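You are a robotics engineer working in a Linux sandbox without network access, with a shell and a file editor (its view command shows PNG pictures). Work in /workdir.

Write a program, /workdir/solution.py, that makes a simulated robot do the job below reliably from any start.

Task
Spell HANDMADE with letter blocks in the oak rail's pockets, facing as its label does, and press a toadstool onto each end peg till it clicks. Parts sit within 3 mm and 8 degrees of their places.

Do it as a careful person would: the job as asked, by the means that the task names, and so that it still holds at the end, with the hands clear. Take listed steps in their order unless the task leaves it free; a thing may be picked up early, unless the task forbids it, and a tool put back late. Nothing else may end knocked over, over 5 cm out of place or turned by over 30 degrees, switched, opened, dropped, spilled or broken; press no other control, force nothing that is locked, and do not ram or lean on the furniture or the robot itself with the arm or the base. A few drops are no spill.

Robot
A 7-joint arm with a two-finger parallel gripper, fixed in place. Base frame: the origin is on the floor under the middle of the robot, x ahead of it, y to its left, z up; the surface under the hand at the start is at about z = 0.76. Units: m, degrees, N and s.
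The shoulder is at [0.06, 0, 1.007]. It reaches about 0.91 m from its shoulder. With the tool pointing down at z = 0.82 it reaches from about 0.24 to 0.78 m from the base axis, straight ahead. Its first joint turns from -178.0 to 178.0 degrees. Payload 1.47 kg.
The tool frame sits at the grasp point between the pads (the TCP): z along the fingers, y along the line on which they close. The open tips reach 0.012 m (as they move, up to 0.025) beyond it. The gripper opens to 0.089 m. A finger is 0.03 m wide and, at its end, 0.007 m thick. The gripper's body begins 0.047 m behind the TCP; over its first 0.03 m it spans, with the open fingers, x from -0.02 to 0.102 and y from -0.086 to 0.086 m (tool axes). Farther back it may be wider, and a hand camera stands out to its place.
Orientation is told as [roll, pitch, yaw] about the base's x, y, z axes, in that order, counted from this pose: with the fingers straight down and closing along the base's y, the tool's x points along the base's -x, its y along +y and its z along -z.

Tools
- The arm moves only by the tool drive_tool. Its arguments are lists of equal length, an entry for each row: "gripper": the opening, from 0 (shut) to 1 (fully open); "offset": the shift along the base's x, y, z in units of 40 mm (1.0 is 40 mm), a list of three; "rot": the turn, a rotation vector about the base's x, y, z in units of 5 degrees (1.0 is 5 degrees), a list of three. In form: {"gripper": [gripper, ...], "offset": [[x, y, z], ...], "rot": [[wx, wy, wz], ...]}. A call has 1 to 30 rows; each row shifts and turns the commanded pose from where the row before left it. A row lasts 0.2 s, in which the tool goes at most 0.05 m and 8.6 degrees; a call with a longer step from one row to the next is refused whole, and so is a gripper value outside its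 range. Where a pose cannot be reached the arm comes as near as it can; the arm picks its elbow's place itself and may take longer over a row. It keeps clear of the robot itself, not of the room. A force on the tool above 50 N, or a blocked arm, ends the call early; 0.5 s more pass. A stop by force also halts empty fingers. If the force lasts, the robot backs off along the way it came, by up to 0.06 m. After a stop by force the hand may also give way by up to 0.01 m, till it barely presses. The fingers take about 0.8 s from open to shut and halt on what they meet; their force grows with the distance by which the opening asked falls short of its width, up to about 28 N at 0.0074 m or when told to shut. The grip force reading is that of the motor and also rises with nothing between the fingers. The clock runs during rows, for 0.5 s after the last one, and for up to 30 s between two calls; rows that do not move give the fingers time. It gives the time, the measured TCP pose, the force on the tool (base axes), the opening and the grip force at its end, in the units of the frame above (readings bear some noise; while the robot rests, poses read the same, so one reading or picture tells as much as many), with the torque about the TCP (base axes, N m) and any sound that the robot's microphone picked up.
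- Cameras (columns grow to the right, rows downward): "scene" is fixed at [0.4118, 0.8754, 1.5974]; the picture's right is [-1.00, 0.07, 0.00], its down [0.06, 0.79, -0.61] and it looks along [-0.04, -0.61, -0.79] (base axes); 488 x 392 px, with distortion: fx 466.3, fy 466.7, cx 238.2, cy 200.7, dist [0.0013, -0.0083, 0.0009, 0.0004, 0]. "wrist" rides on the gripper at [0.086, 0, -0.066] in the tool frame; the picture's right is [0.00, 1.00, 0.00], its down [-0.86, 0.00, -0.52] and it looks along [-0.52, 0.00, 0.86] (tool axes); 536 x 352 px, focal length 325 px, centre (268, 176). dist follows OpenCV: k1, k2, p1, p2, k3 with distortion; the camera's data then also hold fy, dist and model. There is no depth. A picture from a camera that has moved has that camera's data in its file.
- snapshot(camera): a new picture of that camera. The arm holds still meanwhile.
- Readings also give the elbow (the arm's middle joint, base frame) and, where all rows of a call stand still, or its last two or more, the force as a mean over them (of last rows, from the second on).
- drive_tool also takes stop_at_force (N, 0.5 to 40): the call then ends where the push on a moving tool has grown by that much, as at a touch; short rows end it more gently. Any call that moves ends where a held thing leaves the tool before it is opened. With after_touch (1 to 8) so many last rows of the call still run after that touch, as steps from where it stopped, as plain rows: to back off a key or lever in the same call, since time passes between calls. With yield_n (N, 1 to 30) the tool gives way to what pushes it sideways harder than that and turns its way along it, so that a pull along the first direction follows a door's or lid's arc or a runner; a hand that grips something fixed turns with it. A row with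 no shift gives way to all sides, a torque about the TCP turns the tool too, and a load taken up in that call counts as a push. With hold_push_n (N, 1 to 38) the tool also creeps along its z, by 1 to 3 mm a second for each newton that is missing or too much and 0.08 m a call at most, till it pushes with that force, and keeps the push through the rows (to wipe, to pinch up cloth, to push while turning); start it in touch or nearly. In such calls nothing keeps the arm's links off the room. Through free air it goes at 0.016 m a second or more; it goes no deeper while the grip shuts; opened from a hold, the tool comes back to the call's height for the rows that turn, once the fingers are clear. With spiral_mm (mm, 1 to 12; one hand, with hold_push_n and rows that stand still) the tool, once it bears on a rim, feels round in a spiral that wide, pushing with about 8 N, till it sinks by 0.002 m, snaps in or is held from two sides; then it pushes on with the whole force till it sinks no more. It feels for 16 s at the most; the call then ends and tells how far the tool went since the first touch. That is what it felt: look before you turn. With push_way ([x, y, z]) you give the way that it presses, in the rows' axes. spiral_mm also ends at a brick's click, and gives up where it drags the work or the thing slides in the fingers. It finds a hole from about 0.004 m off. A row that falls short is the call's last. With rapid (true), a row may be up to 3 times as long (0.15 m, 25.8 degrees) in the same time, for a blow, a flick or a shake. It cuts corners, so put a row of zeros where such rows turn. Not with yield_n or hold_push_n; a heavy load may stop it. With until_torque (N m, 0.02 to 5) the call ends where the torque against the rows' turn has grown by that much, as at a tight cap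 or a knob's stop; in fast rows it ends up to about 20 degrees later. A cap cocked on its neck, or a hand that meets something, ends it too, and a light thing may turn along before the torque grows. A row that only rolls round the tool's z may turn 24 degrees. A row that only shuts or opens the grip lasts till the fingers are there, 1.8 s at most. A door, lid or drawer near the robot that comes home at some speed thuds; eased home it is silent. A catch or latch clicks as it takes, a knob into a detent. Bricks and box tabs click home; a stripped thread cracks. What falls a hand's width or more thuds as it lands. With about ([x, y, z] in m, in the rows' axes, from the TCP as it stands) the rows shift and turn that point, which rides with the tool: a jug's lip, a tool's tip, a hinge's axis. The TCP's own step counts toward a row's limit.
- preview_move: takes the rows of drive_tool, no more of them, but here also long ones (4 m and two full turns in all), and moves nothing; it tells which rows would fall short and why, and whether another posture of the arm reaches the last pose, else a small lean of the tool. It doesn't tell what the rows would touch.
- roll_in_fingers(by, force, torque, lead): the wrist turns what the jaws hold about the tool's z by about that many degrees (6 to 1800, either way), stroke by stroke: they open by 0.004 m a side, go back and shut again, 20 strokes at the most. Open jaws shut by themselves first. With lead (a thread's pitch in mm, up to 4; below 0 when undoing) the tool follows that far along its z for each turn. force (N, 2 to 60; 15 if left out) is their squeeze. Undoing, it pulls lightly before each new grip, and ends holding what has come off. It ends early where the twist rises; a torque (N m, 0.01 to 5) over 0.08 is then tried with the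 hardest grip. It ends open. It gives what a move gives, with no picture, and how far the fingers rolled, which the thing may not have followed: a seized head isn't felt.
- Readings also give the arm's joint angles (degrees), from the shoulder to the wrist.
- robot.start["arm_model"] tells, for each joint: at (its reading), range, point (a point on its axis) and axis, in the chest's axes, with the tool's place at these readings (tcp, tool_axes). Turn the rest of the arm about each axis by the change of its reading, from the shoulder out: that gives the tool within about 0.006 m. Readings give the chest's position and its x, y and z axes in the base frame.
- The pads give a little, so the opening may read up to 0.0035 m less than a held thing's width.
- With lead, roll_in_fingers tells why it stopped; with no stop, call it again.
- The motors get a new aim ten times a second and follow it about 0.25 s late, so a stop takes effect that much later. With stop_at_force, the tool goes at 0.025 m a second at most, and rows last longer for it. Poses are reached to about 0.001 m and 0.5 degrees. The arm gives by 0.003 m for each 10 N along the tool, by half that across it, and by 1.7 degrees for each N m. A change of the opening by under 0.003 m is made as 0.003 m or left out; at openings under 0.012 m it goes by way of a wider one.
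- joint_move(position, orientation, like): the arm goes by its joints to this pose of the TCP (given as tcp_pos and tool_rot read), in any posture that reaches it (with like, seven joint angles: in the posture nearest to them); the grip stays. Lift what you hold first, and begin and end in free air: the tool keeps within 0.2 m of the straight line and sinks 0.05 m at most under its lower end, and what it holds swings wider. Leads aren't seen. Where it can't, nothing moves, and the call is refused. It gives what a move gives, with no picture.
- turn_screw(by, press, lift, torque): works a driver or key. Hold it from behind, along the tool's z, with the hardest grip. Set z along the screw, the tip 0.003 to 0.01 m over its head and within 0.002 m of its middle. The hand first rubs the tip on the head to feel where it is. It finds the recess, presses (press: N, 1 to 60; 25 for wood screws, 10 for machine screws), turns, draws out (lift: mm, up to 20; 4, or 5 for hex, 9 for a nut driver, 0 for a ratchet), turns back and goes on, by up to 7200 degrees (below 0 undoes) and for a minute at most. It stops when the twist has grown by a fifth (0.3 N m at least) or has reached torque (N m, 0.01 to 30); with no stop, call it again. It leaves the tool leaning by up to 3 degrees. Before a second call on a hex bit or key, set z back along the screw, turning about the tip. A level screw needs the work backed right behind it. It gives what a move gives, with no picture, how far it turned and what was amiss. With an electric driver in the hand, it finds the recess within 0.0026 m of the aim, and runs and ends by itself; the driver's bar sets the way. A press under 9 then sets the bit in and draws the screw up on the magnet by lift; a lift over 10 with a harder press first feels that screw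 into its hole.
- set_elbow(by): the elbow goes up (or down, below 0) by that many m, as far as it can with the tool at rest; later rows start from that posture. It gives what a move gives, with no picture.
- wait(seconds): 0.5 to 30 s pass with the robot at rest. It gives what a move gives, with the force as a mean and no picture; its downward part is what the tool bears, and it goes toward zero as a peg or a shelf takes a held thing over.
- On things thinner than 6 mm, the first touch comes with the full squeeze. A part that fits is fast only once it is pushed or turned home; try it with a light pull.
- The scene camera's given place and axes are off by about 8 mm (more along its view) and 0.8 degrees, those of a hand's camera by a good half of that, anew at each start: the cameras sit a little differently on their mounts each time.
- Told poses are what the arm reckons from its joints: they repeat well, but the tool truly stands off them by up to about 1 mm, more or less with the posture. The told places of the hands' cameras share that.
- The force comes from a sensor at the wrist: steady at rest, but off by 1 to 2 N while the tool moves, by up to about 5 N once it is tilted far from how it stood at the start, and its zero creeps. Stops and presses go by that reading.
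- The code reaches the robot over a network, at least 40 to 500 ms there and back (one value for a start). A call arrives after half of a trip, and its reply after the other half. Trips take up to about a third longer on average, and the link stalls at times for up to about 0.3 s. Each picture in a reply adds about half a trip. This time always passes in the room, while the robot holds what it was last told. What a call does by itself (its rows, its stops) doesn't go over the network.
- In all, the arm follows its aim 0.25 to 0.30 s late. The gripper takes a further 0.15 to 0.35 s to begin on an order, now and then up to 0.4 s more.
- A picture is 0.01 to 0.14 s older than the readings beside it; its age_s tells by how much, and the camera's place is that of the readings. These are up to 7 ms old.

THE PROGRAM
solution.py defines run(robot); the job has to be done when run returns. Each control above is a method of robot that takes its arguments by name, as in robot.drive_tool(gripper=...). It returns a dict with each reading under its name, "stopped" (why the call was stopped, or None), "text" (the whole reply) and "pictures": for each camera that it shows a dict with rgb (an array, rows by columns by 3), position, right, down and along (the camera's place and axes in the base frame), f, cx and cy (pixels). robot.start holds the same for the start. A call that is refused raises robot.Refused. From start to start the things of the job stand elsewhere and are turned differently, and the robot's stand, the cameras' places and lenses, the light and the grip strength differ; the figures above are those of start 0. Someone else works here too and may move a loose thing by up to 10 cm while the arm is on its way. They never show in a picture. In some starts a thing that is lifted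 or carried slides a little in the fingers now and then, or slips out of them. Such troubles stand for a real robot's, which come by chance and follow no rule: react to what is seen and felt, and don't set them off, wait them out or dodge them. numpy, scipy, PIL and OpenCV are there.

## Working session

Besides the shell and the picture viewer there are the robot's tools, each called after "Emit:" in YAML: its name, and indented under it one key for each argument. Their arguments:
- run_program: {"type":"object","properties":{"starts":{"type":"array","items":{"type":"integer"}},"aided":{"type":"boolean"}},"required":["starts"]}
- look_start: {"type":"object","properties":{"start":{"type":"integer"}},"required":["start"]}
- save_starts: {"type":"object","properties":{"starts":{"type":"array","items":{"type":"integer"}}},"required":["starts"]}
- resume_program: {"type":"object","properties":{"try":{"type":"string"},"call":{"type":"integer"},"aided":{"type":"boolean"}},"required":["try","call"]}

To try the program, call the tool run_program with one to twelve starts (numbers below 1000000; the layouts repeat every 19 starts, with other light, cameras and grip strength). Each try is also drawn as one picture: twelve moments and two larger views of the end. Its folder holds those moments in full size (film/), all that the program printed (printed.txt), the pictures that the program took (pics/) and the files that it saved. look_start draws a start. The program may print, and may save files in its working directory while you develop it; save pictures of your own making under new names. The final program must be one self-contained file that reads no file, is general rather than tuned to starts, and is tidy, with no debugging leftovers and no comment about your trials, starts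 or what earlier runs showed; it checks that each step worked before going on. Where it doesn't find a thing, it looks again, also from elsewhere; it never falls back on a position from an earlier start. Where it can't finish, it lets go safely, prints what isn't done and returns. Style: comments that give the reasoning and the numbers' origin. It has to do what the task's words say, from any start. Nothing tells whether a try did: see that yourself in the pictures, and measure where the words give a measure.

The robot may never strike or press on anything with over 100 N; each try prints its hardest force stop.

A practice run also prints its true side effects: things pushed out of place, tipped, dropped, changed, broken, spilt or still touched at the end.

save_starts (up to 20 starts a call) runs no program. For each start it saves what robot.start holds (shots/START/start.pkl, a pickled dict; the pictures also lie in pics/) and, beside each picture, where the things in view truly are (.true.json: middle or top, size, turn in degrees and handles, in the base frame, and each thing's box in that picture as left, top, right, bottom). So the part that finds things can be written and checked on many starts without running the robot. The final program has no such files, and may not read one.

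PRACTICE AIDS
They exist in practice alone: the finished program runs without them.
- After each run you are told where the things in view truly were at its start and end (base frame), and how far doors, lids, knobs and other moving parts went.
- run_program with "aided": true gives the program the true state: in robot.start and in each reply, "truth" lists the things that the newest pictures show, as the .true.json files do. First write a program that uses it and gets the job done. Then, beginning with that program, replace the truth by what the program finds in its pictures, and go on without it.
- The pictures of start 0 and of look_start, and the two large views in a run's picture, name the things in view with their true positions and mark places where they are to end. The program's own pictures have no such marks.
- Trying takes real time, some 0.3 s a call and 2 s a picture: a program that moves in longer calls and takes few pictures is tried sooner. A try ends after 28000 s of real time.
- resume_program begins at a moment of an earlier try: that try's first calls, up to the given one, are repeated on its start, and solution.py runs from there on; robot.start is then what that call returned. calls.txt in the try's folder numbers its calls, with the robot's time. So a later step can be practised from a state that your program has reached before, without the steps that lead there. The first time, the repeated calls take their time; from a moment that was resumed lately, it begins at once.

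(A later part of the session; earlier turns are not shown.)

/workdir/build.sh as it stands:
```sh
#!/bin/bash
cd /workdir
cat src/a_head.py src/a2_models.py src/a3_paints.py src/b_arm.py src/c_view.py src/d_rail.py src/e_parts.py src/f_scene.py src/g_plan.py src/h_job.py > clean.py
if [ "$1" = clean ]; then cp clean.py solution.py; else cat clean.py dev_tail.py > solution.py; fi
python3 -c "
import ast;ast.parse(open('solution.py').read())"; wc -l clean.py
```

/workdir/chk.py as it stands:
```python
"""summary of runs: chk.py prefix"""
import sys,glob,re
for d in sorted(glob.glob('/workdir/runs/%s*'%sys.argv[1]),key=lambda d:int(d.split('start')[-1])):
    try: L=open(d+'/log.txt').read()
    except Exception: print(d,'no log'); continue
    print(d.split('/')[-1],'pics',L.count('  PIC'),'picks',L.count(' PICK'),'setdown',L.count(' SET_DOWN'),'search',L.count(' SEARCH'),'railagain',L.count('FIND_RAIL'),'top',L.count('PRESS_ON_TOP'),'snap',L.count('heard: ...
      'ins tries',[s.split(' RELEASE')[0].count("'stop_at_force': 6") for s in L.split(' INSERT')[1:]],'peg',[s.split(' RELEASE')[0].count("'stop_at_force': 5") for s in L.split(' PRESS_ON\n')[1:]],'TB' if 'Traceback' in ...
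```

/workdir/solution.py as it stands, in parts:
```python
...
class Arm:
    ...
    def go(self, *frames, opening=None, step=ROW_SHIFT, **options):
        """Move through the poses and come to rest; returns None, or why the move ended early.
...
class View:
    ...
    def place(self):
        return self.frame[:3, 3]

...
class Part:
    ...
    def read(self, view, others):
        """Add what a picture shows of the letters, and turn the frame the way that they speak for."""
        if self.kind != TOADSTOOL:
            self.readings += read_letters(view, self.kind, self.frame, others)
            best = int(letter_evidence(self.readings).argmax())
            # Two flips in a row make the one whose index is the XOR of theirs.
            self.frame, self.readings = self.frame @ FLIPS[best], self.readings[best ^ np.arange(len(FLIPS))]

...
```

Emit:
run_program:
  starts: [331,274,339,306]
  aided: true

```text
start 331: the program ran to its end; ended at 436 s after 220 calls; force stops 0; side effects: none; picture: runs/031_start331/film.png
truly, at the start (base frame, m): oak sign rail middle [0.357, 0.343, 0.785], turned -45.0 degrees; red letter block middle [0.417, 0.167, 0.785], turned -167.0 degrees; blue letter block middle [0.162, 0.576, 0.785], turned -150.0 degrees; green letter block middle [0.308, 0.291, 0.785], turned -32.0 degrees; orange letter block middle [0.524, 0.295, 0.785], turned -23.0 degrees; purple letter block middle [0.289, 0.222, 0.785], turned -145.0 degrees; blue letter block middle [0.37, 0.211, 0.785], turned 158.0 degrees; orange letter block middle [0.461, 0.338, 0.785], turned 51.0 degrees; pink letter block middle [0.467, 0.132, 0.785], turned -102.0 degrees; wooden toadstool middle [0.026, 0.525, 0.783], turned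 -140.0 degrees; wooden toadstool middle [0.561, 0.135, 0.783], turned -131.0 degrees; teal letter block middle [0.226, 0.262, 0.785], turned -65.0 degrees
truly, at the end (base frame, m): oak sign rail middle [0.357, 0.343, 0.785], turned -45.0 degrees; red letter block middle [0.248, 0.453, 0.813], turned -45.0 degrees; blue letter block middle [0.28, 0.421, 0.813], turned -45.0 degrees; green letter block middle [0.311, 0.39, 0.813], turned -45.0 degrees; orange letter block middle [0.435, 0.266, 0.813], turned -45.0 degrees; purple letter block middle [0.373, 0.328, 0.813], turned -45.0 degrees; blue letter block middle [0.404, 0.296, 0.813], turned -45.0 degrees; orange letter block middle [0.342, 0.359, 0.813], turned -45.0 degrees; pink letter block middle [0.465, 0.234, 0.813], turned -45.0 degrees; wooden toadstool middle [0.214, 0.487, 0.824], turned -5.0 degrees; wooden toadstool middle [0.5, 0.199, 0.824], turned 103.0 degrees; teal letter block middle [0.226, 0.262, 0.785], turned -65.0 degrees; black letter block middle [0.078, 0.488, 0.785], turned -39.0 degrees; cream gift card middle [0.456, 0.442, 0.76], turned -31.0 degrees; bag of carded green buttons middle [0.358, 0.55, 0.765], turned -31.0 degrees
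HANDMADE is spelt and both toadstools have clicked home.

start 274: the program ran to its end; ended at 444 s after 246 calls; force stops 0; side effects: none; picture: runs/031_start274/film.png
truly, at the start (base frame, m): oak sign rail middle [0.357, 0.343, 0.785], turned -45.0 degrees; red letter block middle [0.417, 0.167, 0.785], turned -167.0 degrees; blue letter block middle [0.162, 0.576, 0.785], turned -150.0 degrees; green letter block middle [0.308, 0.291, 0.785], turned -32.0 degrees; orange letter block middle [0.524, 0.295, 0.785], turned -23.0 degrees; purple letter block middle [0.289, 0.222, 0.785], turned -145.0 degrees; blue letter block middle [0.37, 0.211, 0.785], turned 158.0 degrees; orange letter block middle [0.461, 0.338, 0.785], turned 51.0 degrees; pink letter block middle [0.467, 0.132, 0.785], turned -102.0 degrees; wooden toadstool middle [0.026, 0.525, 0.783], turned -140.0 degrees; wooden toadstool middle [0.561, 0.135, 0.783], turned -131.0 degrees; teal letter block middle [0.226, 0.262, 0.785], turned -65.0 degrees; black letter block middle [0.078, 0.488, 0.785], turned -39.0 degrees; bag of carded green buttons middle [0.358, 0.55, 0.765], turned -31.0 degrees; cream gift card middle [0.456, 0.442, 0.76], turned -31.0 degrees; bag of carded blue buttons middle [0.268, 0.658, 0.765], turned -50.0 degrees
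truly, at the end (base frame, m): oak sign rail middle [0.356, 0.342, 0.785], turned -45.0 degrees; red letter block middle [0.248, 0.452, 0.813], turned -45.0 degrees; blue letter block middle [0.279, 0.419, 0.813], turned -45.0 degrees; green letter block middle [0.31, 0.388, 0.813], turned -45.0 degrees; orange letter block middle [0.434, 0.264, 0.813], turned -45.0 degrees; purple letter block middle [0.371, 0.326, 0.813], turned -45.0 degrees; blue letter block middle [0.404, 0.295, 0.813], turned -45.0 degrees; orange letter block middle [0.341, 0.358, 0.813], turned -45.0 degrees; pink letter block middle [0.466, 0.233, 0.813], turned -45.0 degrees; wooden toadstool middle [0.213, 0.486, 0.824], turned -125.0 degrees; wooden toadstool middle [0.5, 0.198, 0.824], turned -99.0 degrees; teal letter block middle [0.226, 0.262, 0.785], turned -65.0 degrees; black letter block middle [0.078, 0.488, 0.785], turned -39.0 degrees; cream gift card middle [0.456, 0.442, 0.76], turned -31.0 degrees; bag of carded green buttons middle [0.358, 0.55, 0.765], turned -31.0 degrees
HANDMADE is spelt and both toadstools have clicked home.

start 339: the program ran to its end; ended at 717 s after 292 calls; force stops 0; side effects: none; picture: runs/031_start339/film.png
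truly, at the start (base frame, m): oak sign rail middle [0.475, 0.281, 0.785], turned -44.0 degrees; red letter block middle [0.605, -0.06, 0.785], turned -85.0 degrees; blue letter block middle [0.211, 0.501, 0.785], turned 0.0 degrees; green letter block middle [0.588, 0.287, 0.785], turned 174.0 degrees; orange letter block middle [0.719, -0.018, 0.785], turned 163.0 degrees; purple letter block middle [0.263, 0.468, 0.785], turned 66.0 degrees; blue letter block middle [0.268, 0.261, 0.785], turned -36.0 degrees; orange letter block middle [0.23, 0.413, 0.785], turned -96.0 degrees; pink letter block middle [0.464, 0.128, 0.785], turned -48.0 degrees; wooden toadstool middle [0.128, 0.417, 0.783], turned -173.0 degrees; wooden toadstool middle [0.545, 0.064, 0.783], turned -40.0 degrees; teal letter block middle [0.332, 0.226, 0.785], turned -65.0 degrees
truly, at the end (base frame, m): oak sign rail middle [0.475, 0.281, 0.785], turned -44.0 degrees; red letter block middle [0.365, 0.388, 0.813], turned -44.0 degrees; blue letter block middle [0.523, 0.235, 0.813], turned -44.0 degrees; green letter block middle [0.428, 0.327, 0.813], turned -44.0 degrees; orange letter block middle [0.554, 0.205, 0.813], turned -45.0 degrees; purple letter block middle [0.492, 0.266, 0.813], turned -44.0 degrees; blue letter block middle [0.396, 0.357, 0.813], turned -43.0 degrees; orange letter block middle [0.459, 0.297, 0.813], turned -45.0 degrees; pink letter block middle [0.586, 0.174, 0.813], turned -44.0 degrees; wooden toadstool middle [0.33, 0.423, 0.824], turned -58.0 degrees; wooden toadstool middle [0.621, 0.14, 0.824], turned -63.0 degrees; teal letter block middle [0.332, 0.226, 0.785], turned -65.0 degrees; cream gift card middle [0.562, 0.407, 0.76], turned -31.0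 degrees
E: it slipped out of the fingers
HANDMADE is spelt and both toadstools have clicked home.

start 306: the program ran to its end; ended at 477 s after 234 calls; force stops 0; side effects: none; picture: runs/031_start306/film.png
truly, at the start (base frame, m): oak sign rail middle [0.322, 0.378, 0.785], turned -45.0 degrees; red letter block middle [0.453, 0.103, 0.785], turned -93.0 degrees; blue letter block middle [0.106, 0.544, 0.785], turned -87.0 degrees; green letter block middle [0.292, 0.295, 0.785], turned -163.0 degrees; orange letter block middle [0.57, 0.143, 0.785], turned 151.0 degrees; purple letter block middle [0.442, 0.354, 0.785], turned -137.0 degrees; blue letter block middle [0.339, 0.255, 0.785], turned 177.0 degrees; orange letter block middle [0.128, 0.396, 0.785], turned -105.0 degrees; pink letter block middle [0.271, 0.203, 0.785], turned 149.0 degrees; wooden toadstool middle [0.068, 0.617, 0.783], turned -92.0 degrees; wooden toadstool middle [0.366, 0.191, 0.783], turned -121.0 degrees; teal letter block middle [0.191, 0.297, 0.785], turned -65.0 degrees; cream gift card middle [0.421, 0.477, 0.76], turned -31.0 degrees; blue gift card middle [0.537, 0.389, 0.76], turned -54.0 degrees; bag of carded green buttons middle [0.323, 0.585, 0.765], turned -31.0 degrees; weighing bowl middle [0.64, 0.258, 0.783], turned -45.0 degrees
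truly, at the end (base frame, m): oak sign rail middle [0.321, 0.379, 0.785], turned -45.0 degrees; red letter block middle [0.212, 0.487, 0.813], turned -44.0 degrees; blue letter block middle [0.243, 0.457, 0.813], turned -45.0 degrees; green letter block middle [0.275, 0.425, 0.813], turned -45.0 degrees; orange letter block middle [0.4, 0.302, 0.813], turned -44.0 degrees; purple letter block middle [0.337, 0.364, 0.813], turned -45.0 degrees; blue letter block middle [0.368, 0.332, 0.813], turned -44.0 degrees; orange letter block middle [0.305, 0.395, 0.813], turned -44.0 degrees; pink letter block middle [0.431, 0.27, 0.813], turned -45.0 degrees; wooden toadstool middle [0.177, 0.521, 0.824], turned -77.0 degrees; wooden toadstool middle [0.466, 0.236, 0.824], turned 14.0 degrees; teal letter block middle [0.191, 0.297, 0.785], turned -65.0 degrees; black letter block middle [0.042, 0.523, 0.785], turned -39.0 degrees; cream gift card middle [0.421, 0.477, 0.76], turned -31.0 degrees; bag of carded green buttons middle [0.323, 0.585, 0.765], turned -31.0 degrees
D: it slipped out of the fingers
HANDMADE is spelt and both toadstools have clicked home.
```

View /workdir/runs/031_start339/film.png

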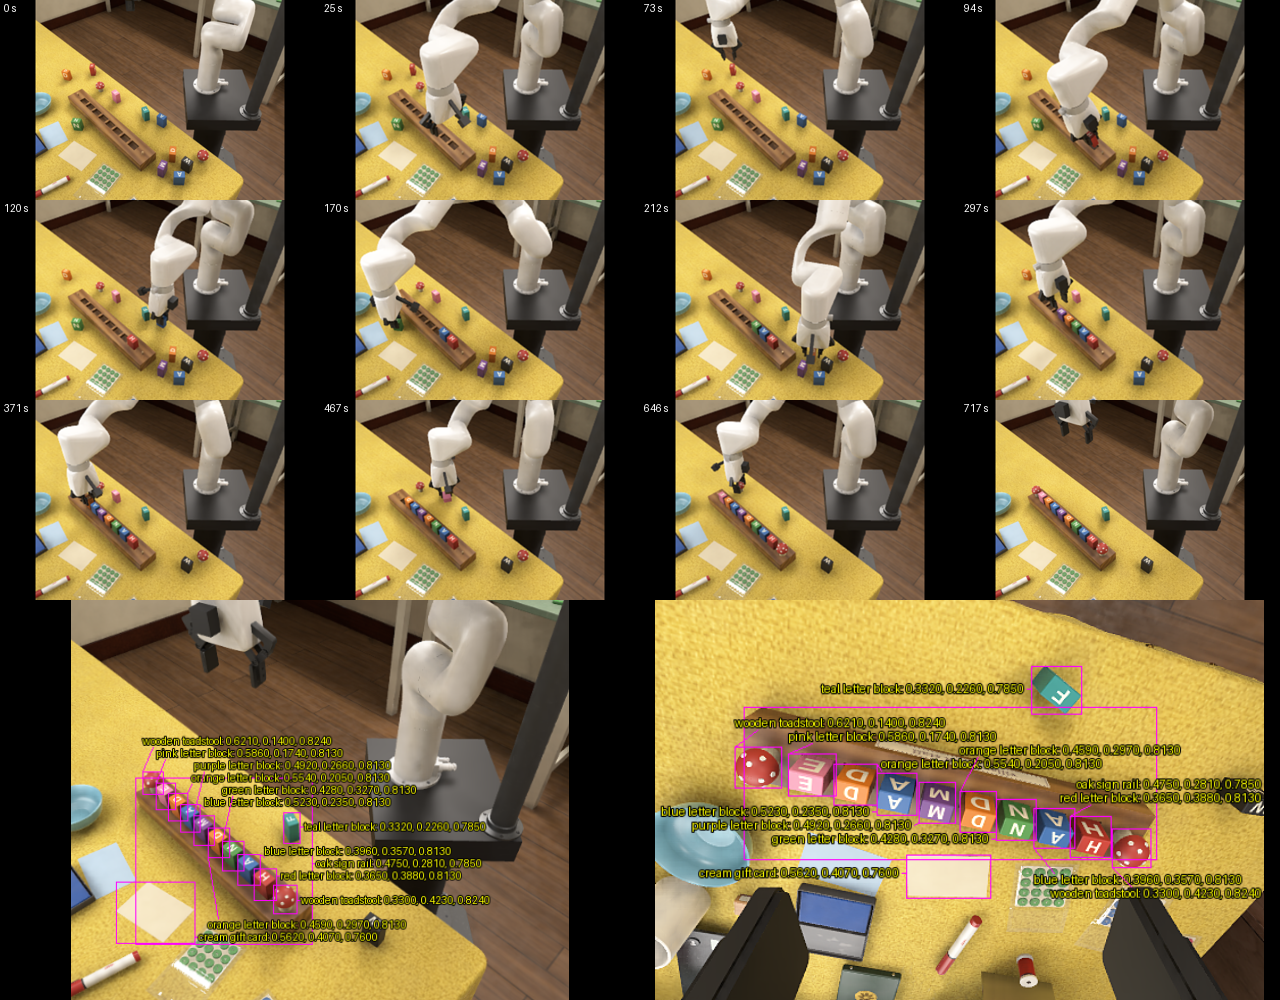

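```bash
cd /workdir && python3 chk.py 031; grep -n -B12 -A12 "slipped" runs/031_start339/log.txt | cut -c1-220 | head -70
```

```text
031_start274 pics 72 picks 10 setdown 0 search 0 railagain 0 top 0 snap 2 heard [] ins tries [1, 1, 1, 1, 1, 1, 1, 1] peg [2, 7]  ['cpu 45']
031_start306 pics 74 picks 11 setdown 0 search 1 railagain 0 top 0 snap 2 heard ['thud'] ins tries [1, 1, 1, 1, 1, 1, 0, 1, 1] peg [1, 1]  ['cpu 45']
031_start331 pics 69 picks 10 setdown 0 search 0 railagain 0 top 0 snap 2 heard [] ins tries [1, 1, 1, 1, 1, 1, 1, 1] peg [1, 1]  ['cpu 40']
031_start339 pics 92 picks 13 setdown 2 search 1 railagain 0 top 0 snap 2 heard ['thud'] ins tries [1, 1, 1, 1, 2, 1, 1, 0, 1] peg [1, 1]  ['cpu 54']
271-FILL 7 E cpu 30
272- PICK E [  98.1 -118.2  -15. ][-0.  -0.  -3.9] lean 0->0 w 0.022 0.038 tilt 0->0 goal [154.   0.  13.][0. 0. 0.] 7 cpu 30
273-    go t=385.2 n=25  tcp [462.  131.4 873.2] F [-0.3, 0.4, -0.7] w 0.038 J [14  0 66]  
274-  PIC 51 wrist
275-    railfit [-0.9  1.2 -0.2][ 0.   0.  -0.2] share 0.80 n 41 cross 0.00 n 1 worth 109
276-    go t=390.1 n=15 {'stop_at_force': 3.5} tcp [462.9 131.6 808.7] F [-0.2, 0.4, -0.7] w 0.038 J [14 -3 69]  
277-    go t=392.0 n=1  tcp [463.  131.7 808.9] F [-0.3, 0.3, -0.6] w 0.022 J [14 -3 69]  
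278-  PIC 52 wrist
279-    held E slid [-0.1 -2.  -0.5] [ 0.  -0.5  0.8] share 0.94 err [0.9 2.4 0.5] yaw -49/-48 tilt 0/0
280-    go t=395.3 n=8  tcp [463.1 131.8 910.1] F [-0.3, 0.3, -0.9] w 0.022 J [14  1 65] held [  98.1 -114.8   86.6][ 0.   0.5 -4.4] 
281- INSERT
282-    go t=397.2 n=7  tcp [543.7 155.5 910.4] F [0.0, 0.4, -0.4] w 0.0 J [13  6 58] held [137.6 -38.7  87.2][ 6.8  4.3 -1.8] stopped in row 5: the held thing left the tool; the commanded pose is now the measured one he
283:PRINT E: it slipped out of the fingers
284- PUT_BACK
285-FILL 7 E cpu 30
286- SEARCH
287-    go t=403.1 n=24  tcp [524.7 180.  999.9] F [0.0, -0.1, -0.9] w 0.0889 J [  24    6 -119]  
288-  PIC 53 wrist
289- EXAMINE
290-    go t=406.2 n=5  tcp [444.  141.9 894.5] F [-0.1, 0.3, -0.9] w 0.0889 J [  25    4 -126]  
291-  PIC 54 wrist
292-    railfit [-0.5 -0.4  0.8][0.  0.  0.2] share 0.98 n 66 cross 1.00 n 6 worth 133
293-    go t=414.3 n=30  tcp [452.7 111.  894.3] F [0.1, 0.5, -0.8] w 0.0889 J [ 39   5 104]  
294-    go t=415.9 n=3  tcp [453.8 109.6 894.3] F [-0.2, 0.5, -0.8] w 0.0889 J [ 40   5 119]  
295-  PIC 55 wrist
```

```bash
cd /workdir && head -5 src/a_head.py && python3 - <<'E'
p='src/a_head.py'
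s=open(p).read()
if not s.startswith('"""'):
    s='''"""Spell HANDMADE in the oak rail and press a toadstool onto each of its end pegs.

The scene camera gives the rail's rough place. Wrist pictures from all sides then give its exact
pose, the wrist camera's true mount and the parts, by fitting models to their edges. Each part is
measured again before it is grasped, in the fingers and after it is let go. Blocks go in by touch,
toadstools till they click. What has been moved, or has slipped and tumbled, is looked for anew.

Units are metres, degrees and newtons; poses are 4 x 4 matrices in the robot's base frame.
"""

'''+s
    open(p,'w').write(s)
E
./build.sh clean && awk 'length>120' solution.py | wc -l; grep -n -i -E "truth|open\(|pickle|debug|start [0-9]|trial|earlier" solution.py; python3 -m pyflakes solution.py 2>&1 | head; md5sum solution.py; cp -r src src_032
```

```text
import collections
import contextlib
import functools
import itertools

2050 clean.py
0
python3.13: No module named pyflakes
1a7f0f4a6fb25ef36807838a9a8420d8  solution.py
```

Emit:
run_program:
  starts: [1000,1001,1002,1003,1004,1005,1006,1007,1008,1009,1010,1011]

```text
start 1000: the program ran to its end; ended at 514 s after 235 calls; force stops 0; side effects: none; picture: runs/032_start1000/film.png
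truly, at the start (base frame, m): oak sign rail middle [0.384, 0.397, 0.785], turned -46.0 degrees; red letter block middle [0.206, 0.415, 0.785], turned -130.0 degrees; blue letter block middle [0.128, 0.691, 0.785], turned -138.0 degrees; green letter block middle [0.315, 0.238, 0.785], turned 2.0 degrees; orange letter block middle [0.332, 0.321, 0.785], turned -29.0 degrees; purple letter block middle [0.118, 0.581, 0.785], turned 120.0 degrees; blue letter block middle [0.41, 0.256, 0.785], turned -1.0 degrees; orange letter block middle [0.135, 0.497, 0.785], turned 119.0 degrees; pink letter block middle [0.621, 0.134, 0.785], turned -8.0 degrees; wooden toadstool middle [0.045, 0.512, 0.783], turned -178.0 degrees; wooden toadstool middle [0.496, 0.048, 0.783], turned 19.0 degrees; teal letter block middle [0.226, 0.332, 0.785], turned -65.0 degrees; cream gift card middle [0.456, 0.513, 0.76], turned -31.0 degrees; blue gift card middle [0.573, 0.424, 0.76], turned -54.0 degrees; black letter block middle [0.078, 0.559, 0.785], turned -39.0 degrees
truly, at the end (base frame, m): oak sign rail middle [0.384, 0.397, 0.785], turned -46.0 degrees; red letter block middle [0.277, 0.508, 0.813], turned -46.0 degrees; blue letter block middle [0.431, 0.349, 0.813], turned -46.0 degrees; green letter block middle [0.339, 0.444, 0.813], turned -47.0 degrees; orange letter block middle [0.369, 0.412, 0.813], turned -46.0 degrees; purple letter block middle [0.4, 0.381, 0.813], turned -46.0 degrees; blue letter block middle [0.308, 0.476, 0.813], turned -47.0 degrees; orange letter block middle [0.461, 0.317, 0.813], turned -46.0 degrees; pink letter block middle [0.491, 0.285, 0.813], turned -47.0 degrees; wooden toadstool middle [0.244, 0.543, 0.824], turned -104.0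 degrees; wooden toadstool middle [0.525, 0.25, 0.824], turned 93.0 degrees; teal letter block middle [0.226, 0.332, 0.785], turned -65.0 degrees; cream gift card middle [0.456, 0.513, 0.76], turned -31.0 degrees; black letter block middle [0.078, 0.559, 0.785], turned -39.0 degrees; bag of carded green buttons middle [0.358, 0.62, 0.765], turned -31.0 degrees
truly, parts that move: kitchen scale tare button slides from 0 (shut) to 2 (open) mm: -0 at the start, -0 to -0 on the way, -0 at the end
M: it slipped out of the fingers
HANDMADE is spelt and both toadstools have clicked home.

start 1001: the program ran to its end; ended at 474 s after 236 calls; force stops 0; side effects: none; picture: runs/032_start1001/film.png
truly, at the start (base frame, m): oak sign rail middle [0.401, 0.491, 0.785], turned -45.0 degrees; red letter block middle [0.555, 0.465, 0.785], turned 88.0 degrees; blue letter block middle [0.224, 0.512, 0.785], turned 63.0 degrees; green letter block middle [0.41, 0.377, 0.785], turned -142.0 degrees; orange letter block middle [0.579, 0.204, 0.785], turned -158.0 degrees; purple letter block middle [0.24, 0.74, 0.785], turned -64.0 degrees; blue letter block middle [0.469, 0.325, 0.785], turned -55.0 degrees; orange letter block middle [0.286, 0.481, 0.785], turned -23.0 degrees; pink letter block middle [0.414, 0.284, 0.785], turned -102.0 degrees; wooden toadstool middle [0.115, 0.574, 0.783], turned 127.0 degrees; wooden toadstool middle [0.651, 0.278, 0.783], turned -151.0 degrees
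truly, at the end (base frame, m): oak sign rail middle [0.401, 0.49, 0.785], turned -44.0 degrees; red letter block middle [0.291, 0.598, 0.813], turned -44.0 degrees; blue letter block middle [0.323, 0.567, 0.813], turned -45.0 degrees; green letter block middle [0.353, 0.536, 0.813], turned -44.0 degrees; orange letter block middle [0.48, 0.413, 0.813], turned -44.0 degrees; purple letter block middle [0.417, 0.475, 0.813], turned -45.0 degrees; blue letter block middle [0.448, 0.444, 0.813], turned -45.0 degrees; orange letter block middle [0.386, 0.505, 0.813], turned -45.0 degrees; pink letter block middle [0.512, 0.383, 0.813], turned -44.0 degrees; wooden toadstool middle [0.256, 0.632, 0.824], turned -157.0 degrees; wooden toadstool middle [0.546, 0.348, 0.824], turned 117.0 degrees; teal letter block middle [0.297, 0.403, 0.785], turned -65.0 degrees; black letter block middle [0.148, 0.629, 0.785], turned -39.0 degrees; bag of carded green buttons middle [0.429, 0.691, 0.765], turned -31.0 degrees; cream gift card middle [0.527, 0.584, 0.76], turned -31.0 degrees
HANDMADE is spelt and both toadstools have clicked home.

start 1002: the program ran to its end; ended at 478 s after 224 calls; force stops 0; side effects: none; picture: runs/032_start1002/film.png
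truly, at the start (base frame, m): oak sign rail middle [0.476, 0.352, 0.785], turned -45.0 degrees; red letter block middle [0.732, 0.168, 0.785], turned 133.0 degrees; blue letter block middle [0.135, 0.554, 0.785], turned 70.0 degrees; green letter block middle [0.467, 0.266, 0.785], turned 145.0 degrees; orange letter block middle [0.67, 0.281, 0.785], turned -81.0 degrees; purple letter block middle [0.13, 0.487, 0.785], turned 139.0 degrees; blue letter block middle [0.509, 0.201, 0.785], turned -96.0 degrees; orange letter block middle [0.227, 0.459, 0.785], turned 128.0 degrees; pink letter block middle [0.516, 0.111, 0.785], turned -16.0 degrees; wooden toadstool middle [0.197, 0.624, 0.783], turned 0.0 degrees; wooden toadstool middle [0.72, 0.084, 0.783], turned -33.0 degrees; black letter block middle [0.184, 0.523, 0.785], turned -39.0 degrees; teal letter block middle [0.332, 0.297, 0.785], turned -65.0 degrees; bag of carded green buttons middle [0.464, 0.585, 0.765], turned -31.0 degrees; bag of carded blue buttons middle [0.374, 0.693, 0.765], turned -50.0 degrees
truly, at the end (base frame, m): oak sign rail middle [0.476, 0.352, 0.785], turned -45.0 degrees; red letter block middle [0.367, 0.46, 0.813], turned -45.0 degrees; blue letter block middle [0.523, 0.305, 0.813], turned -44.0 degrees; green letter block middle [0.429, 0.399, 0.813], turned -45.0 degrees; orange letter block middle [0.461, 0.367, 0.813], turned -44.0 degrees; purple letter block middle [0.492, 0.336, 0.813], turned -44.0 degrees; blue letter block middle [0.398, 0.429, 0.813], turned -44.0 degrees; orange letter block middle [0.554, 0.274, 0.813], turned -44.0 degrees; pink letter block middle [0.586, 0.243, 0.813], turned -44.0 degrees; wooden toadstool middle [0.332, 0.495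, 0.824], turned 14.0 degrees; wooden toadstool middle [0.62, 0.209, 0.824], turned -158.0 degrees; teal letter block middle [0.332, 0.297, 0.785], turned -65.0 degrees; cream gift card middle [0.562, 0.478, 0.76], turned -31.0 degrees
HANDMADE is spelt and both toadstools have clicked home.

start 1003: the program ran to its end; ended at 494 s after 232 calls; force stops 0; side effects: none; picture: runs/032_start1003/film.png
truly, at the start (base frame, m): oak sign rail middle [0.432, 0.532, 0.785], turned -45.0 degrees; red letter block middle [0.185, 0.588, 0.785], turned -148.0 degrees; blue letter block middle [0.421, 0.431, 0.785], turned 73.0 degrees; green letter block middle [0.452, 0.35, 0.785], turned -176.0 degrees; orange letter block middle [0.652, 0.412, 0.785], turned -119.0 degrees; purple letter block middle [0.113, 0.656, 0.785], turned 126.0 degrees; blue letter block middle [0.254, 0.566, 0.785], turned 142.0 degrees; orange letter block middle [0.517, 0.554, 0.785], turned -133.0 degrees; pink letter block middle [0.469, 0.264, 0.785], turned -138.0 degrees; wooden toadstool middle [0.232, 0.782, 0.783], turned -72.0 degrees; wooden toadstool middle [0.647, 0.323, 0.783], turned -67.0 degrees; black letter block middle [0.184, 0.665, 0.785], turned -39.0 degrees; teal letter block middle [0.332, 0.438, 0.785], turned -65.0 degrees
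truly, at the end (base frame, m): oak sign rail middle [0.43, 0.53, 0.785], turned -45.0 degrees; red letter block middle [0.322, 0.638, 0.813], turned -45.0 degrees; blue letter block middle [0.478, 0.483, 0.813], turned -45.0 degrees; green letter block middle [0.384, 0.576, 0.813], turned -45.0 degrees; orange letter block middle [0.509, 0.452, 0.813], turned -45.0 degrees; purple letter block middle [0.446, 0.514, 0.813], turned -45.0 degrees; blue letter block middle [0.353, 0.607, 0.813], turned -45.0 degrees; orange letter block middle [0.414, 0.545, 0.813], turned -44.0 degrees; pink letter block middle [0.539, 0.422, 0.813], turned -45.0 degrees; wooden toadstool middle [0.286, 0.672, 0.824], turned 3.0 degrees; wooden toadstool middle [0.575, 0.387, 0.824], turned -52.0 degrees; teal letter block middle [0.332, 0.438, 0.785], turned -65.0 degrees; black letter block middle [0.184, 0.665, 0.785], turned -39.0 degrees; bag of carded green buttons middle [0.465, 0.726, 0.765], turned -31.0 degrees; cream gift card middle [0.562, 0.619, 0.76], turned -31.0 degrees
HANDMADE is spelt and both toadstools have clicked home.

start 1004: the program ran to its end; ended at 539 s after 226 calls; force stops 0; side effects: none; picture: runs/032_start1004/film.png
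truly, at the start (base frame, m): oak sign rail middle [0.475, 0.281, 0.785], turned -44.0 degrees; red letter block middle [0.605, -0.06, 0.785], turned -85.0 degrees; blue letter block middle [0.211, 0.501, 0.785], turned 0.0 degrees; green letter block middle [0.588, 0.287, 0.785], turned 174.0 degrees; orange letter block middle [0.719, -0.018, 0.785], turned 163.0 degrees; purple letter block middle [0.263, 0.468, 0.785], turned 66.0 degrees; blue letter block middle [0.268, 0.261, 0.785], turned -36.0 degrees; orange letter block middle [0.23, 0.413, 0.785], turned -96.0 degrees; pink letter block middle [0.464, 0.128, 0.785], turned -48.0 degrees; wooden toadstool middle [0.128, 0.417, 0.783], turned -173.0 degrees; wooden toadstool middle [0.545, 0.064, 0.783], turned -40.0 degrees
truly, at the end (base frame, m): oak sign rail middle [0.475, 0.282, 0.785], turned -44.0 degrees; red letter block middle [0.365, 0.389, 0.813], turned -44.0 degrees; blue letter block middle [0.522, 0.236, 0.813], turned -44.0 degrees; green letter block middle [0.428, 0.328, 0.813], turned -44.0 degrees; orange letter block middle [0.553, 0.205, 0.813], turned -45.0 degrees; purple letter block middle [0.491, 0.266, 0.813], turned -44.0 degrees; blue letter block middle [0.397, 0.358, 0.813], turned -44.0 degrees; orange letter block middle [0.458, 0.297, 0.813], turned -44.0 degrees; pink letter block middle [0.585, 0.173, 0.813], turned -44.0 degrees; wooden toadstool middle [0.329, 0.424, 0.824], turned -58.0 degrees; wooden toadstool middle [0.62, 0.14, 0.824], turned -24.0 degrees; teal letter block middle [0.332, 0.226, 0.785], turned -65.0 degrees; cream gift card middle [0.562, 0.407, 0.76], turned -31.0 degrees
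truly, parts that move: kitchen scale tare button slides from 0 (shut) to 2 (open) mm: -0 at the start, -0 to -0 on the way, -0 at the end
HANDMADE is spelt and both toadstools have clicked home.

start 1005: the program ran to its end; ended at 480 s after 243 calls; force stops 0; side effects: none; picture: runs/032_start1005/film.png
truly, at the start (base frame, m): oak sign rail middle [0.335, 0.411, 0.785], turned -42.0 degrees; red letter block middle [0.382, 0.212, 0.785], turned -169.0 degrees; blue letter block middle [0.109, 0.482, 0.785], turned 143.0 degrees; green letter block middle [0.113, 0.581, 0.785], turned -81.0 degrees; orange letter block middle [0.636, 0.2, 0.785], turned 137.0 degrees; purple letter block middle [0.394, 0.465, 0.785], turned -43.0 degrees; blue letter block middle [0.271, 0.309, 0.785], turned -7.0 degrees; orange letter block middle [0.17, 0.458, 0.785], turned 56.0 degrees; pink letter block middle [0.471, 0.403, 0.785], turned -108.0 degrees; wooden toadstool middle [-0.025, 0.616, 0.783], turned -46.0 degrees; wooden toadstool middle [0.519, 0.121, 0.783], turned 72.0 degrees; teal letter block middle [0.191, 0.368, 0.785], turned -65.0 degrees
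truly, at the end (base frame, m): oak sign rail middle [0.335, 0.41, 0.785], turned -42.0 degrees; red letter block middle [0.22, 0.512, 0.813], turned -42.0 degrees; blue letter block middle [0.253, 0.483, 0.813], turned -42.0 degrees; green letter block middle [0.285, 0.454, 0.813], turned -43.0 degrees; orange letter block middle [0.417, 0.337, 0.813], turned -41.0 degrees; purple letter block middle [0.351, 0.395, 0.813], turned -41.0 degrees; blue letter block middle [0.384, 0.365, 0.813], turned -41.0 degrees; orange letter block middle [0.319, 0.424, 0.813], turned -41.0 degrees; pink letter block middle [0.449, 0.307, 0.813], turned -41.0 degrees; wooden toadstool middle [0.183, 0.545, 0.824], turned 73.0 degrees; wooden toadstool middle [0.487, 0.275, 0.824], turned -131.0 degrees; teal letter block middle [0.191, 0.368, 0.785], turned -65.0 degrees; cream gift card middle [0.421, 0.548, 0.76], turned -31.0 degrees; black letter block middle [0.042, 0.594, 0.785], turned -39.0 degrees
HANDMADE is spelt and both toadstools have clicked home.

start 1006: the program ran to its end; ended at 485 s after 228 calls; force stops 0; side effects: none; picture: runs/032_start1006/film.png
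truly, at the start (base frame, m): oak sign rail middle [0.494, 0.348, 0.785], turned -45.0 degrees; red letter block middle [0.716, 0.184, 0.785], turned -99.0 degrees; blue letter block middle [0.262, 0.524, 0.785], turned -146.0 degrees; green letter block middle [0.524, 0.426, 0.785], turned 9.0 degrees; orange letter block middle [0.681, 0.266, 0.785], turned 39.0 degrees; purple letter block middle [0.204, 0.555, 0.785], turned 65.0 degrees; blue letter block middle [0.395, 0.335, 0.785], turned 70.0 degrees; orange letter block middle [0.324, 0.305, 0.785], turned 175.0 degrees; pink letter block middle [0.668, 0.0, 0.785], turned -148.0 degrees; wooden toadstool middle [0.265, 0.369, 0.783], turned -83.0 degrees; wooden toadstool middle [0.506, 0.157, 0.783], turned 22.0 degrees; teal letter block middle [0.368, 0.262, 0.785], turned -65.0 degrees; weighing bowl middle [0.817, 0.223, 0.783], turned -45.0 degrees; blue gift card middle [0.714, 0.354, 0.76], turned -54.0 degrees
truly, at the end (base frame, m): oak sign rail middle [0.494, 0.347, 0.785], turned -45.0 degrees; red letter block middle [0.385, 0.457, 0.813], turned -45.0 degrees; blue letter block middle [0.542, 0.301, 0.813], turned -45.0 degrees; green letter block middle [0.448, 0.393, 0.813], turned -45.0 degrees; orange letter block middle [0.573, 0.27, 0.813], turned -45.0 degrees; purple letter block middle [0.511, 0.332, 0.813], turned -45.0 degrees; blue letter block middle [0.416, 0.425, 0.813], turned -45.0 degrees; orange letter block middle [0.479, 0.363, 0.813], turned -45.0 degrees; pink letter block middle [0.604, 0.238, 0.813], turned -45.0 degrees; wooden toadstool middle [0.351, 0.491, 0.824], turned 153.0 degrees; wooden toadstool middle [0.638, 0.204, 0.824], turned -102.0 degrees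; teal letter block middle [0.368, 0.262, 0.785], turned -65.0 degrees; cream gift card middle [0.597, 0.442, 0.76], turned -31.0 degrees; bag of carded green buttons middle [0.5, 0.55, 0.765], turned -31.0 degrees
HANDMADE is spelt and both toadstools have clicked home.

start 1007: the program ran to its end; ended at 808 s after 366 calls; force stops 1, the hardest at 50 N; side effects: none; picture: runs/032_start1007/film.png
truly, at the start (base frame, m): oak sign rail middle [0.551, 0.368, 0.785], turned -47.0 degrees; red letter block middle [0.736, 0.315, 0.785], turned -21.0 degrees; blue letter block middle [0.255, 0.438, 0.785], turned -85.0 degrees; green letter block middle [0.425, 0.37, 0.785], turned 87.0 degrees; orange letter block middle [0.62, 0.19, 0.785], turned 12.0 degrees; purple letter block middle [0.353, 0.416, 0.785], turned 47.0 degrees; blue letter block middle [0.644, 0.134, 0.785], turned -9.0 degrees; orange letter block middle [0.466, 0.276, 0.785], turned -148.0 degrees; pink letter block middle [0.67, 0.372, 0.785], turned 8.0 degrees; wooden toadstool middle [0.248, 0.615, 0.783], turned -46.0 degrees; wooden toadstool middle [0.767, 0.122, 0.783], turned 44.0 degrees
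truly, at the end (base frame, m): oak sign rail middle [0.551, 0.367, 0.785], turned -47.0 degrees; red letter block middle [0.445, 0.478, 0.813], turned -46.0 degrees; blue letter block middle [0.475, 0.446, 0.813], turned -46.0 degrees; green letter block middle [0.506, 0.415, 0.813], turned -46.0 degrees; orange letter block middle [0.627, 0.287, 0.813], turned -46.0 degrees; purple letter block middle [0.566, 0.351, 0.813], turned -46.0 degrees; blue letter block middle [0.596, 0.319, 0.813], turned -46.0 degrees; orange letter block middle [0.535, 0.383, 0.813], turned -46.0 degrees; pink letter block middle [0.657, 0.255, 0.813], turned -46.0 degrees; wooden toadstool middle [0.411, 0.514, 0.824], turned 14.0 degrees; wooden toadstool middle [0.69, 0.22, 0.824], turned -23.0 degrees; teal letter block middle [0.403, 0.297, 0.785], turned -65.0 degrees; cream gift card middle [0.633, 0.478, 0.76], turned -31.0 degrees; blue gift card middle [0.75, 0.39, 0.76], turned -54.0 degrees
toadstool: things aren't as they were last seen
toadstool: the fingers didn't close on it as they should
toadstool: it slipped out of the fingers
toadstool: the fingers didn't close on it as they should
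toadstool: the fingers didn't close on it as they should
HANDMADE is spelt and both toadstools have clicked home.

start 1008: the program ran to its end; ended at 477 s after 228 calls; force stops 0; side effects: none; picture: runs/032_start1008/film.png
truly, at the start (base frame, m): oak sign rail middle [0.318, 0.365, 0.785], turned -47.0 degrees; red letter block middle [0.598, 0.118, 0.785], turned -140.0 degrees; blue letter block middle [0.008, 0.472, 0.785], turned -176.0 degrees; green letter block middle [0.5, 0.317, 0.785], turned 114.0 degrees; orange letter block middle [0.587, 0.037, 0.785], turned 143.0 degrees; purple letter block middle [0.036, 0.533, 0.785], turned 57.0 degrees; blue letter block middle [0.385, 0.19, 0.785], turned -144.0 degrees; orange letter block middle [0.091, 0.383, 0.785], turned -172.0 degrees; pink letter block middle [0.407, 0.127, 0.785], turned 149.0 degrees; wooden toadstool middle [0.138, 0.567, 0.783], turned 62.0 degrees; wooden toadstool middle [0.531, 0.157, 0.783], turned -52.0 degrees
truly, at the end (base frame, m): oak sign rail middle [0.319, 0.365, 0.785], turned -47.0 degrees; red letter block middle [0.213, 0.477, 0.813], turned -47.0 degrees; blue letter block middle [0.244, 0.445, 0.813], turned -47.0 degrees; green letter block middle [0.273, 0.413, 0.813], turned -47.0 degrees; orange letter block middle [0.395, 0.284, 0.813], turned -47.0 degrees; purple letter block middle [0.334, 0.348, 0.813], turned -47.0 degrees; blue letter block middle [0.364, 0.316, 0.813], turned -47.0 degrees; orange letter block middle [0.304, 0.381, 0.813], turned -47.0 degrees; pink letter block middle [0.423, 0.252, 0.813], turned -47.0 degrees; wooden toadstool middle [0.18, 0.512, 0.824], turned 95.0 degrees; wooden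 toadstool middle [0.458, 0.217, 0.824], turned -119.0 degrees; teal letter block middle [0.226, 0.262, 0.785], turned -65.0 degrees; black letter block middle [0.078, 0.488, 0.785], turned -39.0 degrees; bag of carded green buttons middle [0.358, 0.55, 0.765], turned -31.0 degrees; cream gift card middle [0.456, 0.442, 0.76], turned -31.0 degrees
HANDMADE is spelt and both toadstools have clicked home.

start 1009: the program ran to its end; ended at 443 s after 222 calls; force stops 0; side effects: none; picture: runs/032_start1009/film.png
truly, at the start (base frame, m): oak sign rail middle [0.322, 0.378, 0.785], turned -45.0 degrees; red letter block middle [0.453, 0.103, 0.785], turned -93.0 degrees; blue letter block middle [0.106, 0.544, 0.785], turned -87.0 degrees; green letter block middle [0.292, 0.295, 0.785], turned -163.0 degrees; orange letter block middle [0.57, 0.143, 0.785], turned 151.0 degrees; purple letter block middle [0.442, 0.354, 0.785], turned -137.0 degrees; blue letter block middle [0.339, 0.255, 0.785], turned 177.0 degrees; orange letter block middle [0.128, 0.396, 0.785], turned -105.0 degrees; pink letter block middle [0.271, 0.203, 0.785], turned 149.0 degrees; wooden toadstool middle [0.068, 0.617, 0.783], turned -92.0 degrees; wooden toadstool middle [0.366, 0.191, 0.783], turned -121.0 degrees; black letter block middle [0.042, 0.523, 0.785], turned -39.0 degrees; teal letter block middle [0.191, 0.297, 0.785], turned -65.0 degrees; bag of carded green buttons middle [0.323, 0.585, 0.765], turned -31.0 degrees; bag of carded blue buttons middle [0.233, 0.693, 0.765], turned -50.0 degrees
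truly, at the end (base frame, m): oak sign rail middle [0.322, 0.378, 0.785], turned -45.0 degrees; red letter block middle [0.214, 0.487, 0.813], turned -45.0 degrees; blue letter block middle [0.244, 0.456, 0.813], turned -45.0 degrees; green letter block middle [0.276, 0.425, 0.813], turned -45.0 degrees; orange letter block middle [0.4, 0.3, 0.813], turned -45.0 degrees; purple letter block middle [0.338, 0.363, 0.813], turned -45.0 degrees; blue letter block middle [0.369, 0.332, 0.813], turned -45.0 degrees; orange letter block middle [0.306, 0.394, 0.813], turned -45.0 degrees; pink letter block middle [0.431, 0.269, 0.813], turned -45.0 degrees; wooden toadstool middle [0.178, 0.522, 0.824], turned -57.0 degrees; wooden toadstool middle [0.465, 0.235, 0.824], turned -46.0 degrees; teal letter block middle [0.191, 0.297, 0.785], turned -65.0 degrees; black letter block middle [0.042, 0.523, 0.785], turned -39.0 degrees; cream gift card middle [0.421, 0.477, 0.76], turned -31.0 degrees; bag of carded green buttons middle [0.323, 0.585, 0.765], turned -31.0 degrees
HANDMADE is spelt and both toadstools have clicked home.

start 1010: the program ran to its end; ended at 450 s after 225 calls; force stops 0; side effects: none; picture: runs/032_start1010/film.png
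truly, at the start (base frame, m): oak sign rail middle [0.479, 0.421, 0.785], turned -44.0 degrees; red letter block middle [0.647, 0.173, 0.785], turned 171.0 degrees; blue letter block middle [0.222, 0.631, 0.785], turned 98.0 degrees; green letter block middle [0.483, 0.523, 0.785], turned 59.0 degrees; orange letter block middle [0.631, 0.375, 0.785], turned 100.0 degrees; purple letter block middle [0.256, 0.764, 0.785], turned -119.0 degrees; blue letter block middle [0.445, 0.315, 0.785], turned 158.0 degrees; orange letter block middle [0.129, 0.571, 0.785], turned 114.0 degrees; pink letter block middle [0.48, 0.243, 0.785], turned -161.0 degrees; wooden toadstool middle [0.268, 0.464, 0.783], turned 142.0 degrees; wooden toadstool middle [0.527, 0.186, 0.783], turned 138.0 degrees; teal letter block middle [0.332, 0.368, 0.785], turned -65.0 degrees
truly, at the end (base frame, m): oak sign rail middle [0.479, 0.42, 0.785], turned -43.0 degrees; red letter block middle [0.368, 0.526, 0.813], turned -43.0 degrees; blue letter block middle [0.527, 0.374, 0.813], turned -44.0 degrees; green letter block middle [0.431, 0.465, 0.813], turned -44.0 degrees; orange letter block middle [0.462, 0.435, 0.813], turned -43.0 degrees; purple letter block middle [0.495, 0.405, 0.813], turned -43.0 degrees; blue letter block middle [0.399, 0.495, 0.813], turned -44.0 degrees; orange letter block middle [0.559, 0.344, 0.813], turned -43.0 degrees; pink letter block middle [0.591, 0.314, 0.813], turned -43.0 degrees; wooden toadstool middle [0.331, 0.56, 0.824], turned 178.0 degrees; wooden toadstool middle [0.626, 0.28, 0.824], turned 154.0 degrees; teal letter block middle [0.332, 0.368, 0.785], turned -65.0 degrees; black letter block middle [0.184, 0.594, 0.785], turned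 -39.0 degrees; cream gift card middle [0.562, 0.548, 0.76], turned -31.0 degrees; bag of carded green buttons middle [0.464, 0.656, 0.765], turned -31.0 degrees
HANDMADE is spelt and both toadstools have clicked home.

start 1011: the program ran to its end; ended at 463 s after 227 calls; force stops 0; side effects: none; picture: runs/032_start1011/film.png
truly, at the start (base frame, m): oak sign rail middle [0.423, 0.356, 0.785], turned -46.0 degrees; red letter block middle [0.649, 0.142, 0.785], turned -16.0 degrees; blue letter block middle [0.322, 0.335, 0.785], turned 87.0 degrees; green letter block middle [0.421, 0.247, 0.785], turned 100.0 degrees; orange letter block middle [0.332, 0.206, 0.785], turned 106.0 degrees; purple letter block middle [0.206, 0.454, 0.785], turned -159.0 degrees; blue letter block middle [0.229, 0.377, 0.785], turned -6.0 degrees; orange letter block middle [0.586, 0.138, 0.785], turned -54.0 degrees; pink letter block middle [0.522, 0.365, 0.785], turned -164.0 degrees; wooden toadstool middle [0.142, 0.421, 0.783], turned -26.0 degrees; wooden toadstool middle [0.416, 0.16, 0.783], turned 159.0 degrees; teal letter block middle [0.297, 0.262, 0.785], turned -65.0 degrees; black letter block middle [0.148, 0.488, 0.785], turned -39.0 degrees; bag of carded green buttons middle [0.429, 0.55, 0.765], turned -31.0 degrees
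truly, at the end (base frame, m): oak sign rail middle [0.423, 0.356, 0.785], turned -46.0 degrees; red letter block middle [0.316, 0.466, 0.813], turned -47.0 degrees; blue letter block middle [0.347, 0.435, 0.813], turned -46.0 degrees; green letter block middle [0.378, 0.403, 0.813], turned -46.0 degrees; orange letter block middle [0.408, 0.372, 0.813], turned -46.0 degrees; purple letter block middle [0.438, 0.34, 0.813], turned -46.0 degrees; blue letter block middle [0.468, 0.308, 0.813], turned -46.0 degrees; orange letter block middle [0.5, 0.277, 0.813], turned -46.0 degrees; pink letter block middle [0.53, 0.245, 0.813], turned -45.0 degrees; wooden toadstool middle [0.282, 0.502, 0.824], turned -93.0 degrees; wooden toadstool middle [0.564, 0.21, 0.824], turned 33.0 degrees; teal letter block middle [0.297, 0.262, 0.785], turned -65.0 degrees; black letter block middle [0.148, 0.488, 0.785], turned -39.0 degrees; bag of carded green buttons middle [0.429, 0.55, 0.765], turned -31.0 degrees; cream gift card middle [0.527, 0.442, 0.76], turned -31.0 degrees
E: there is no room for the fingers
HANDMADE is spelt and both toadstools have clicked home.
```

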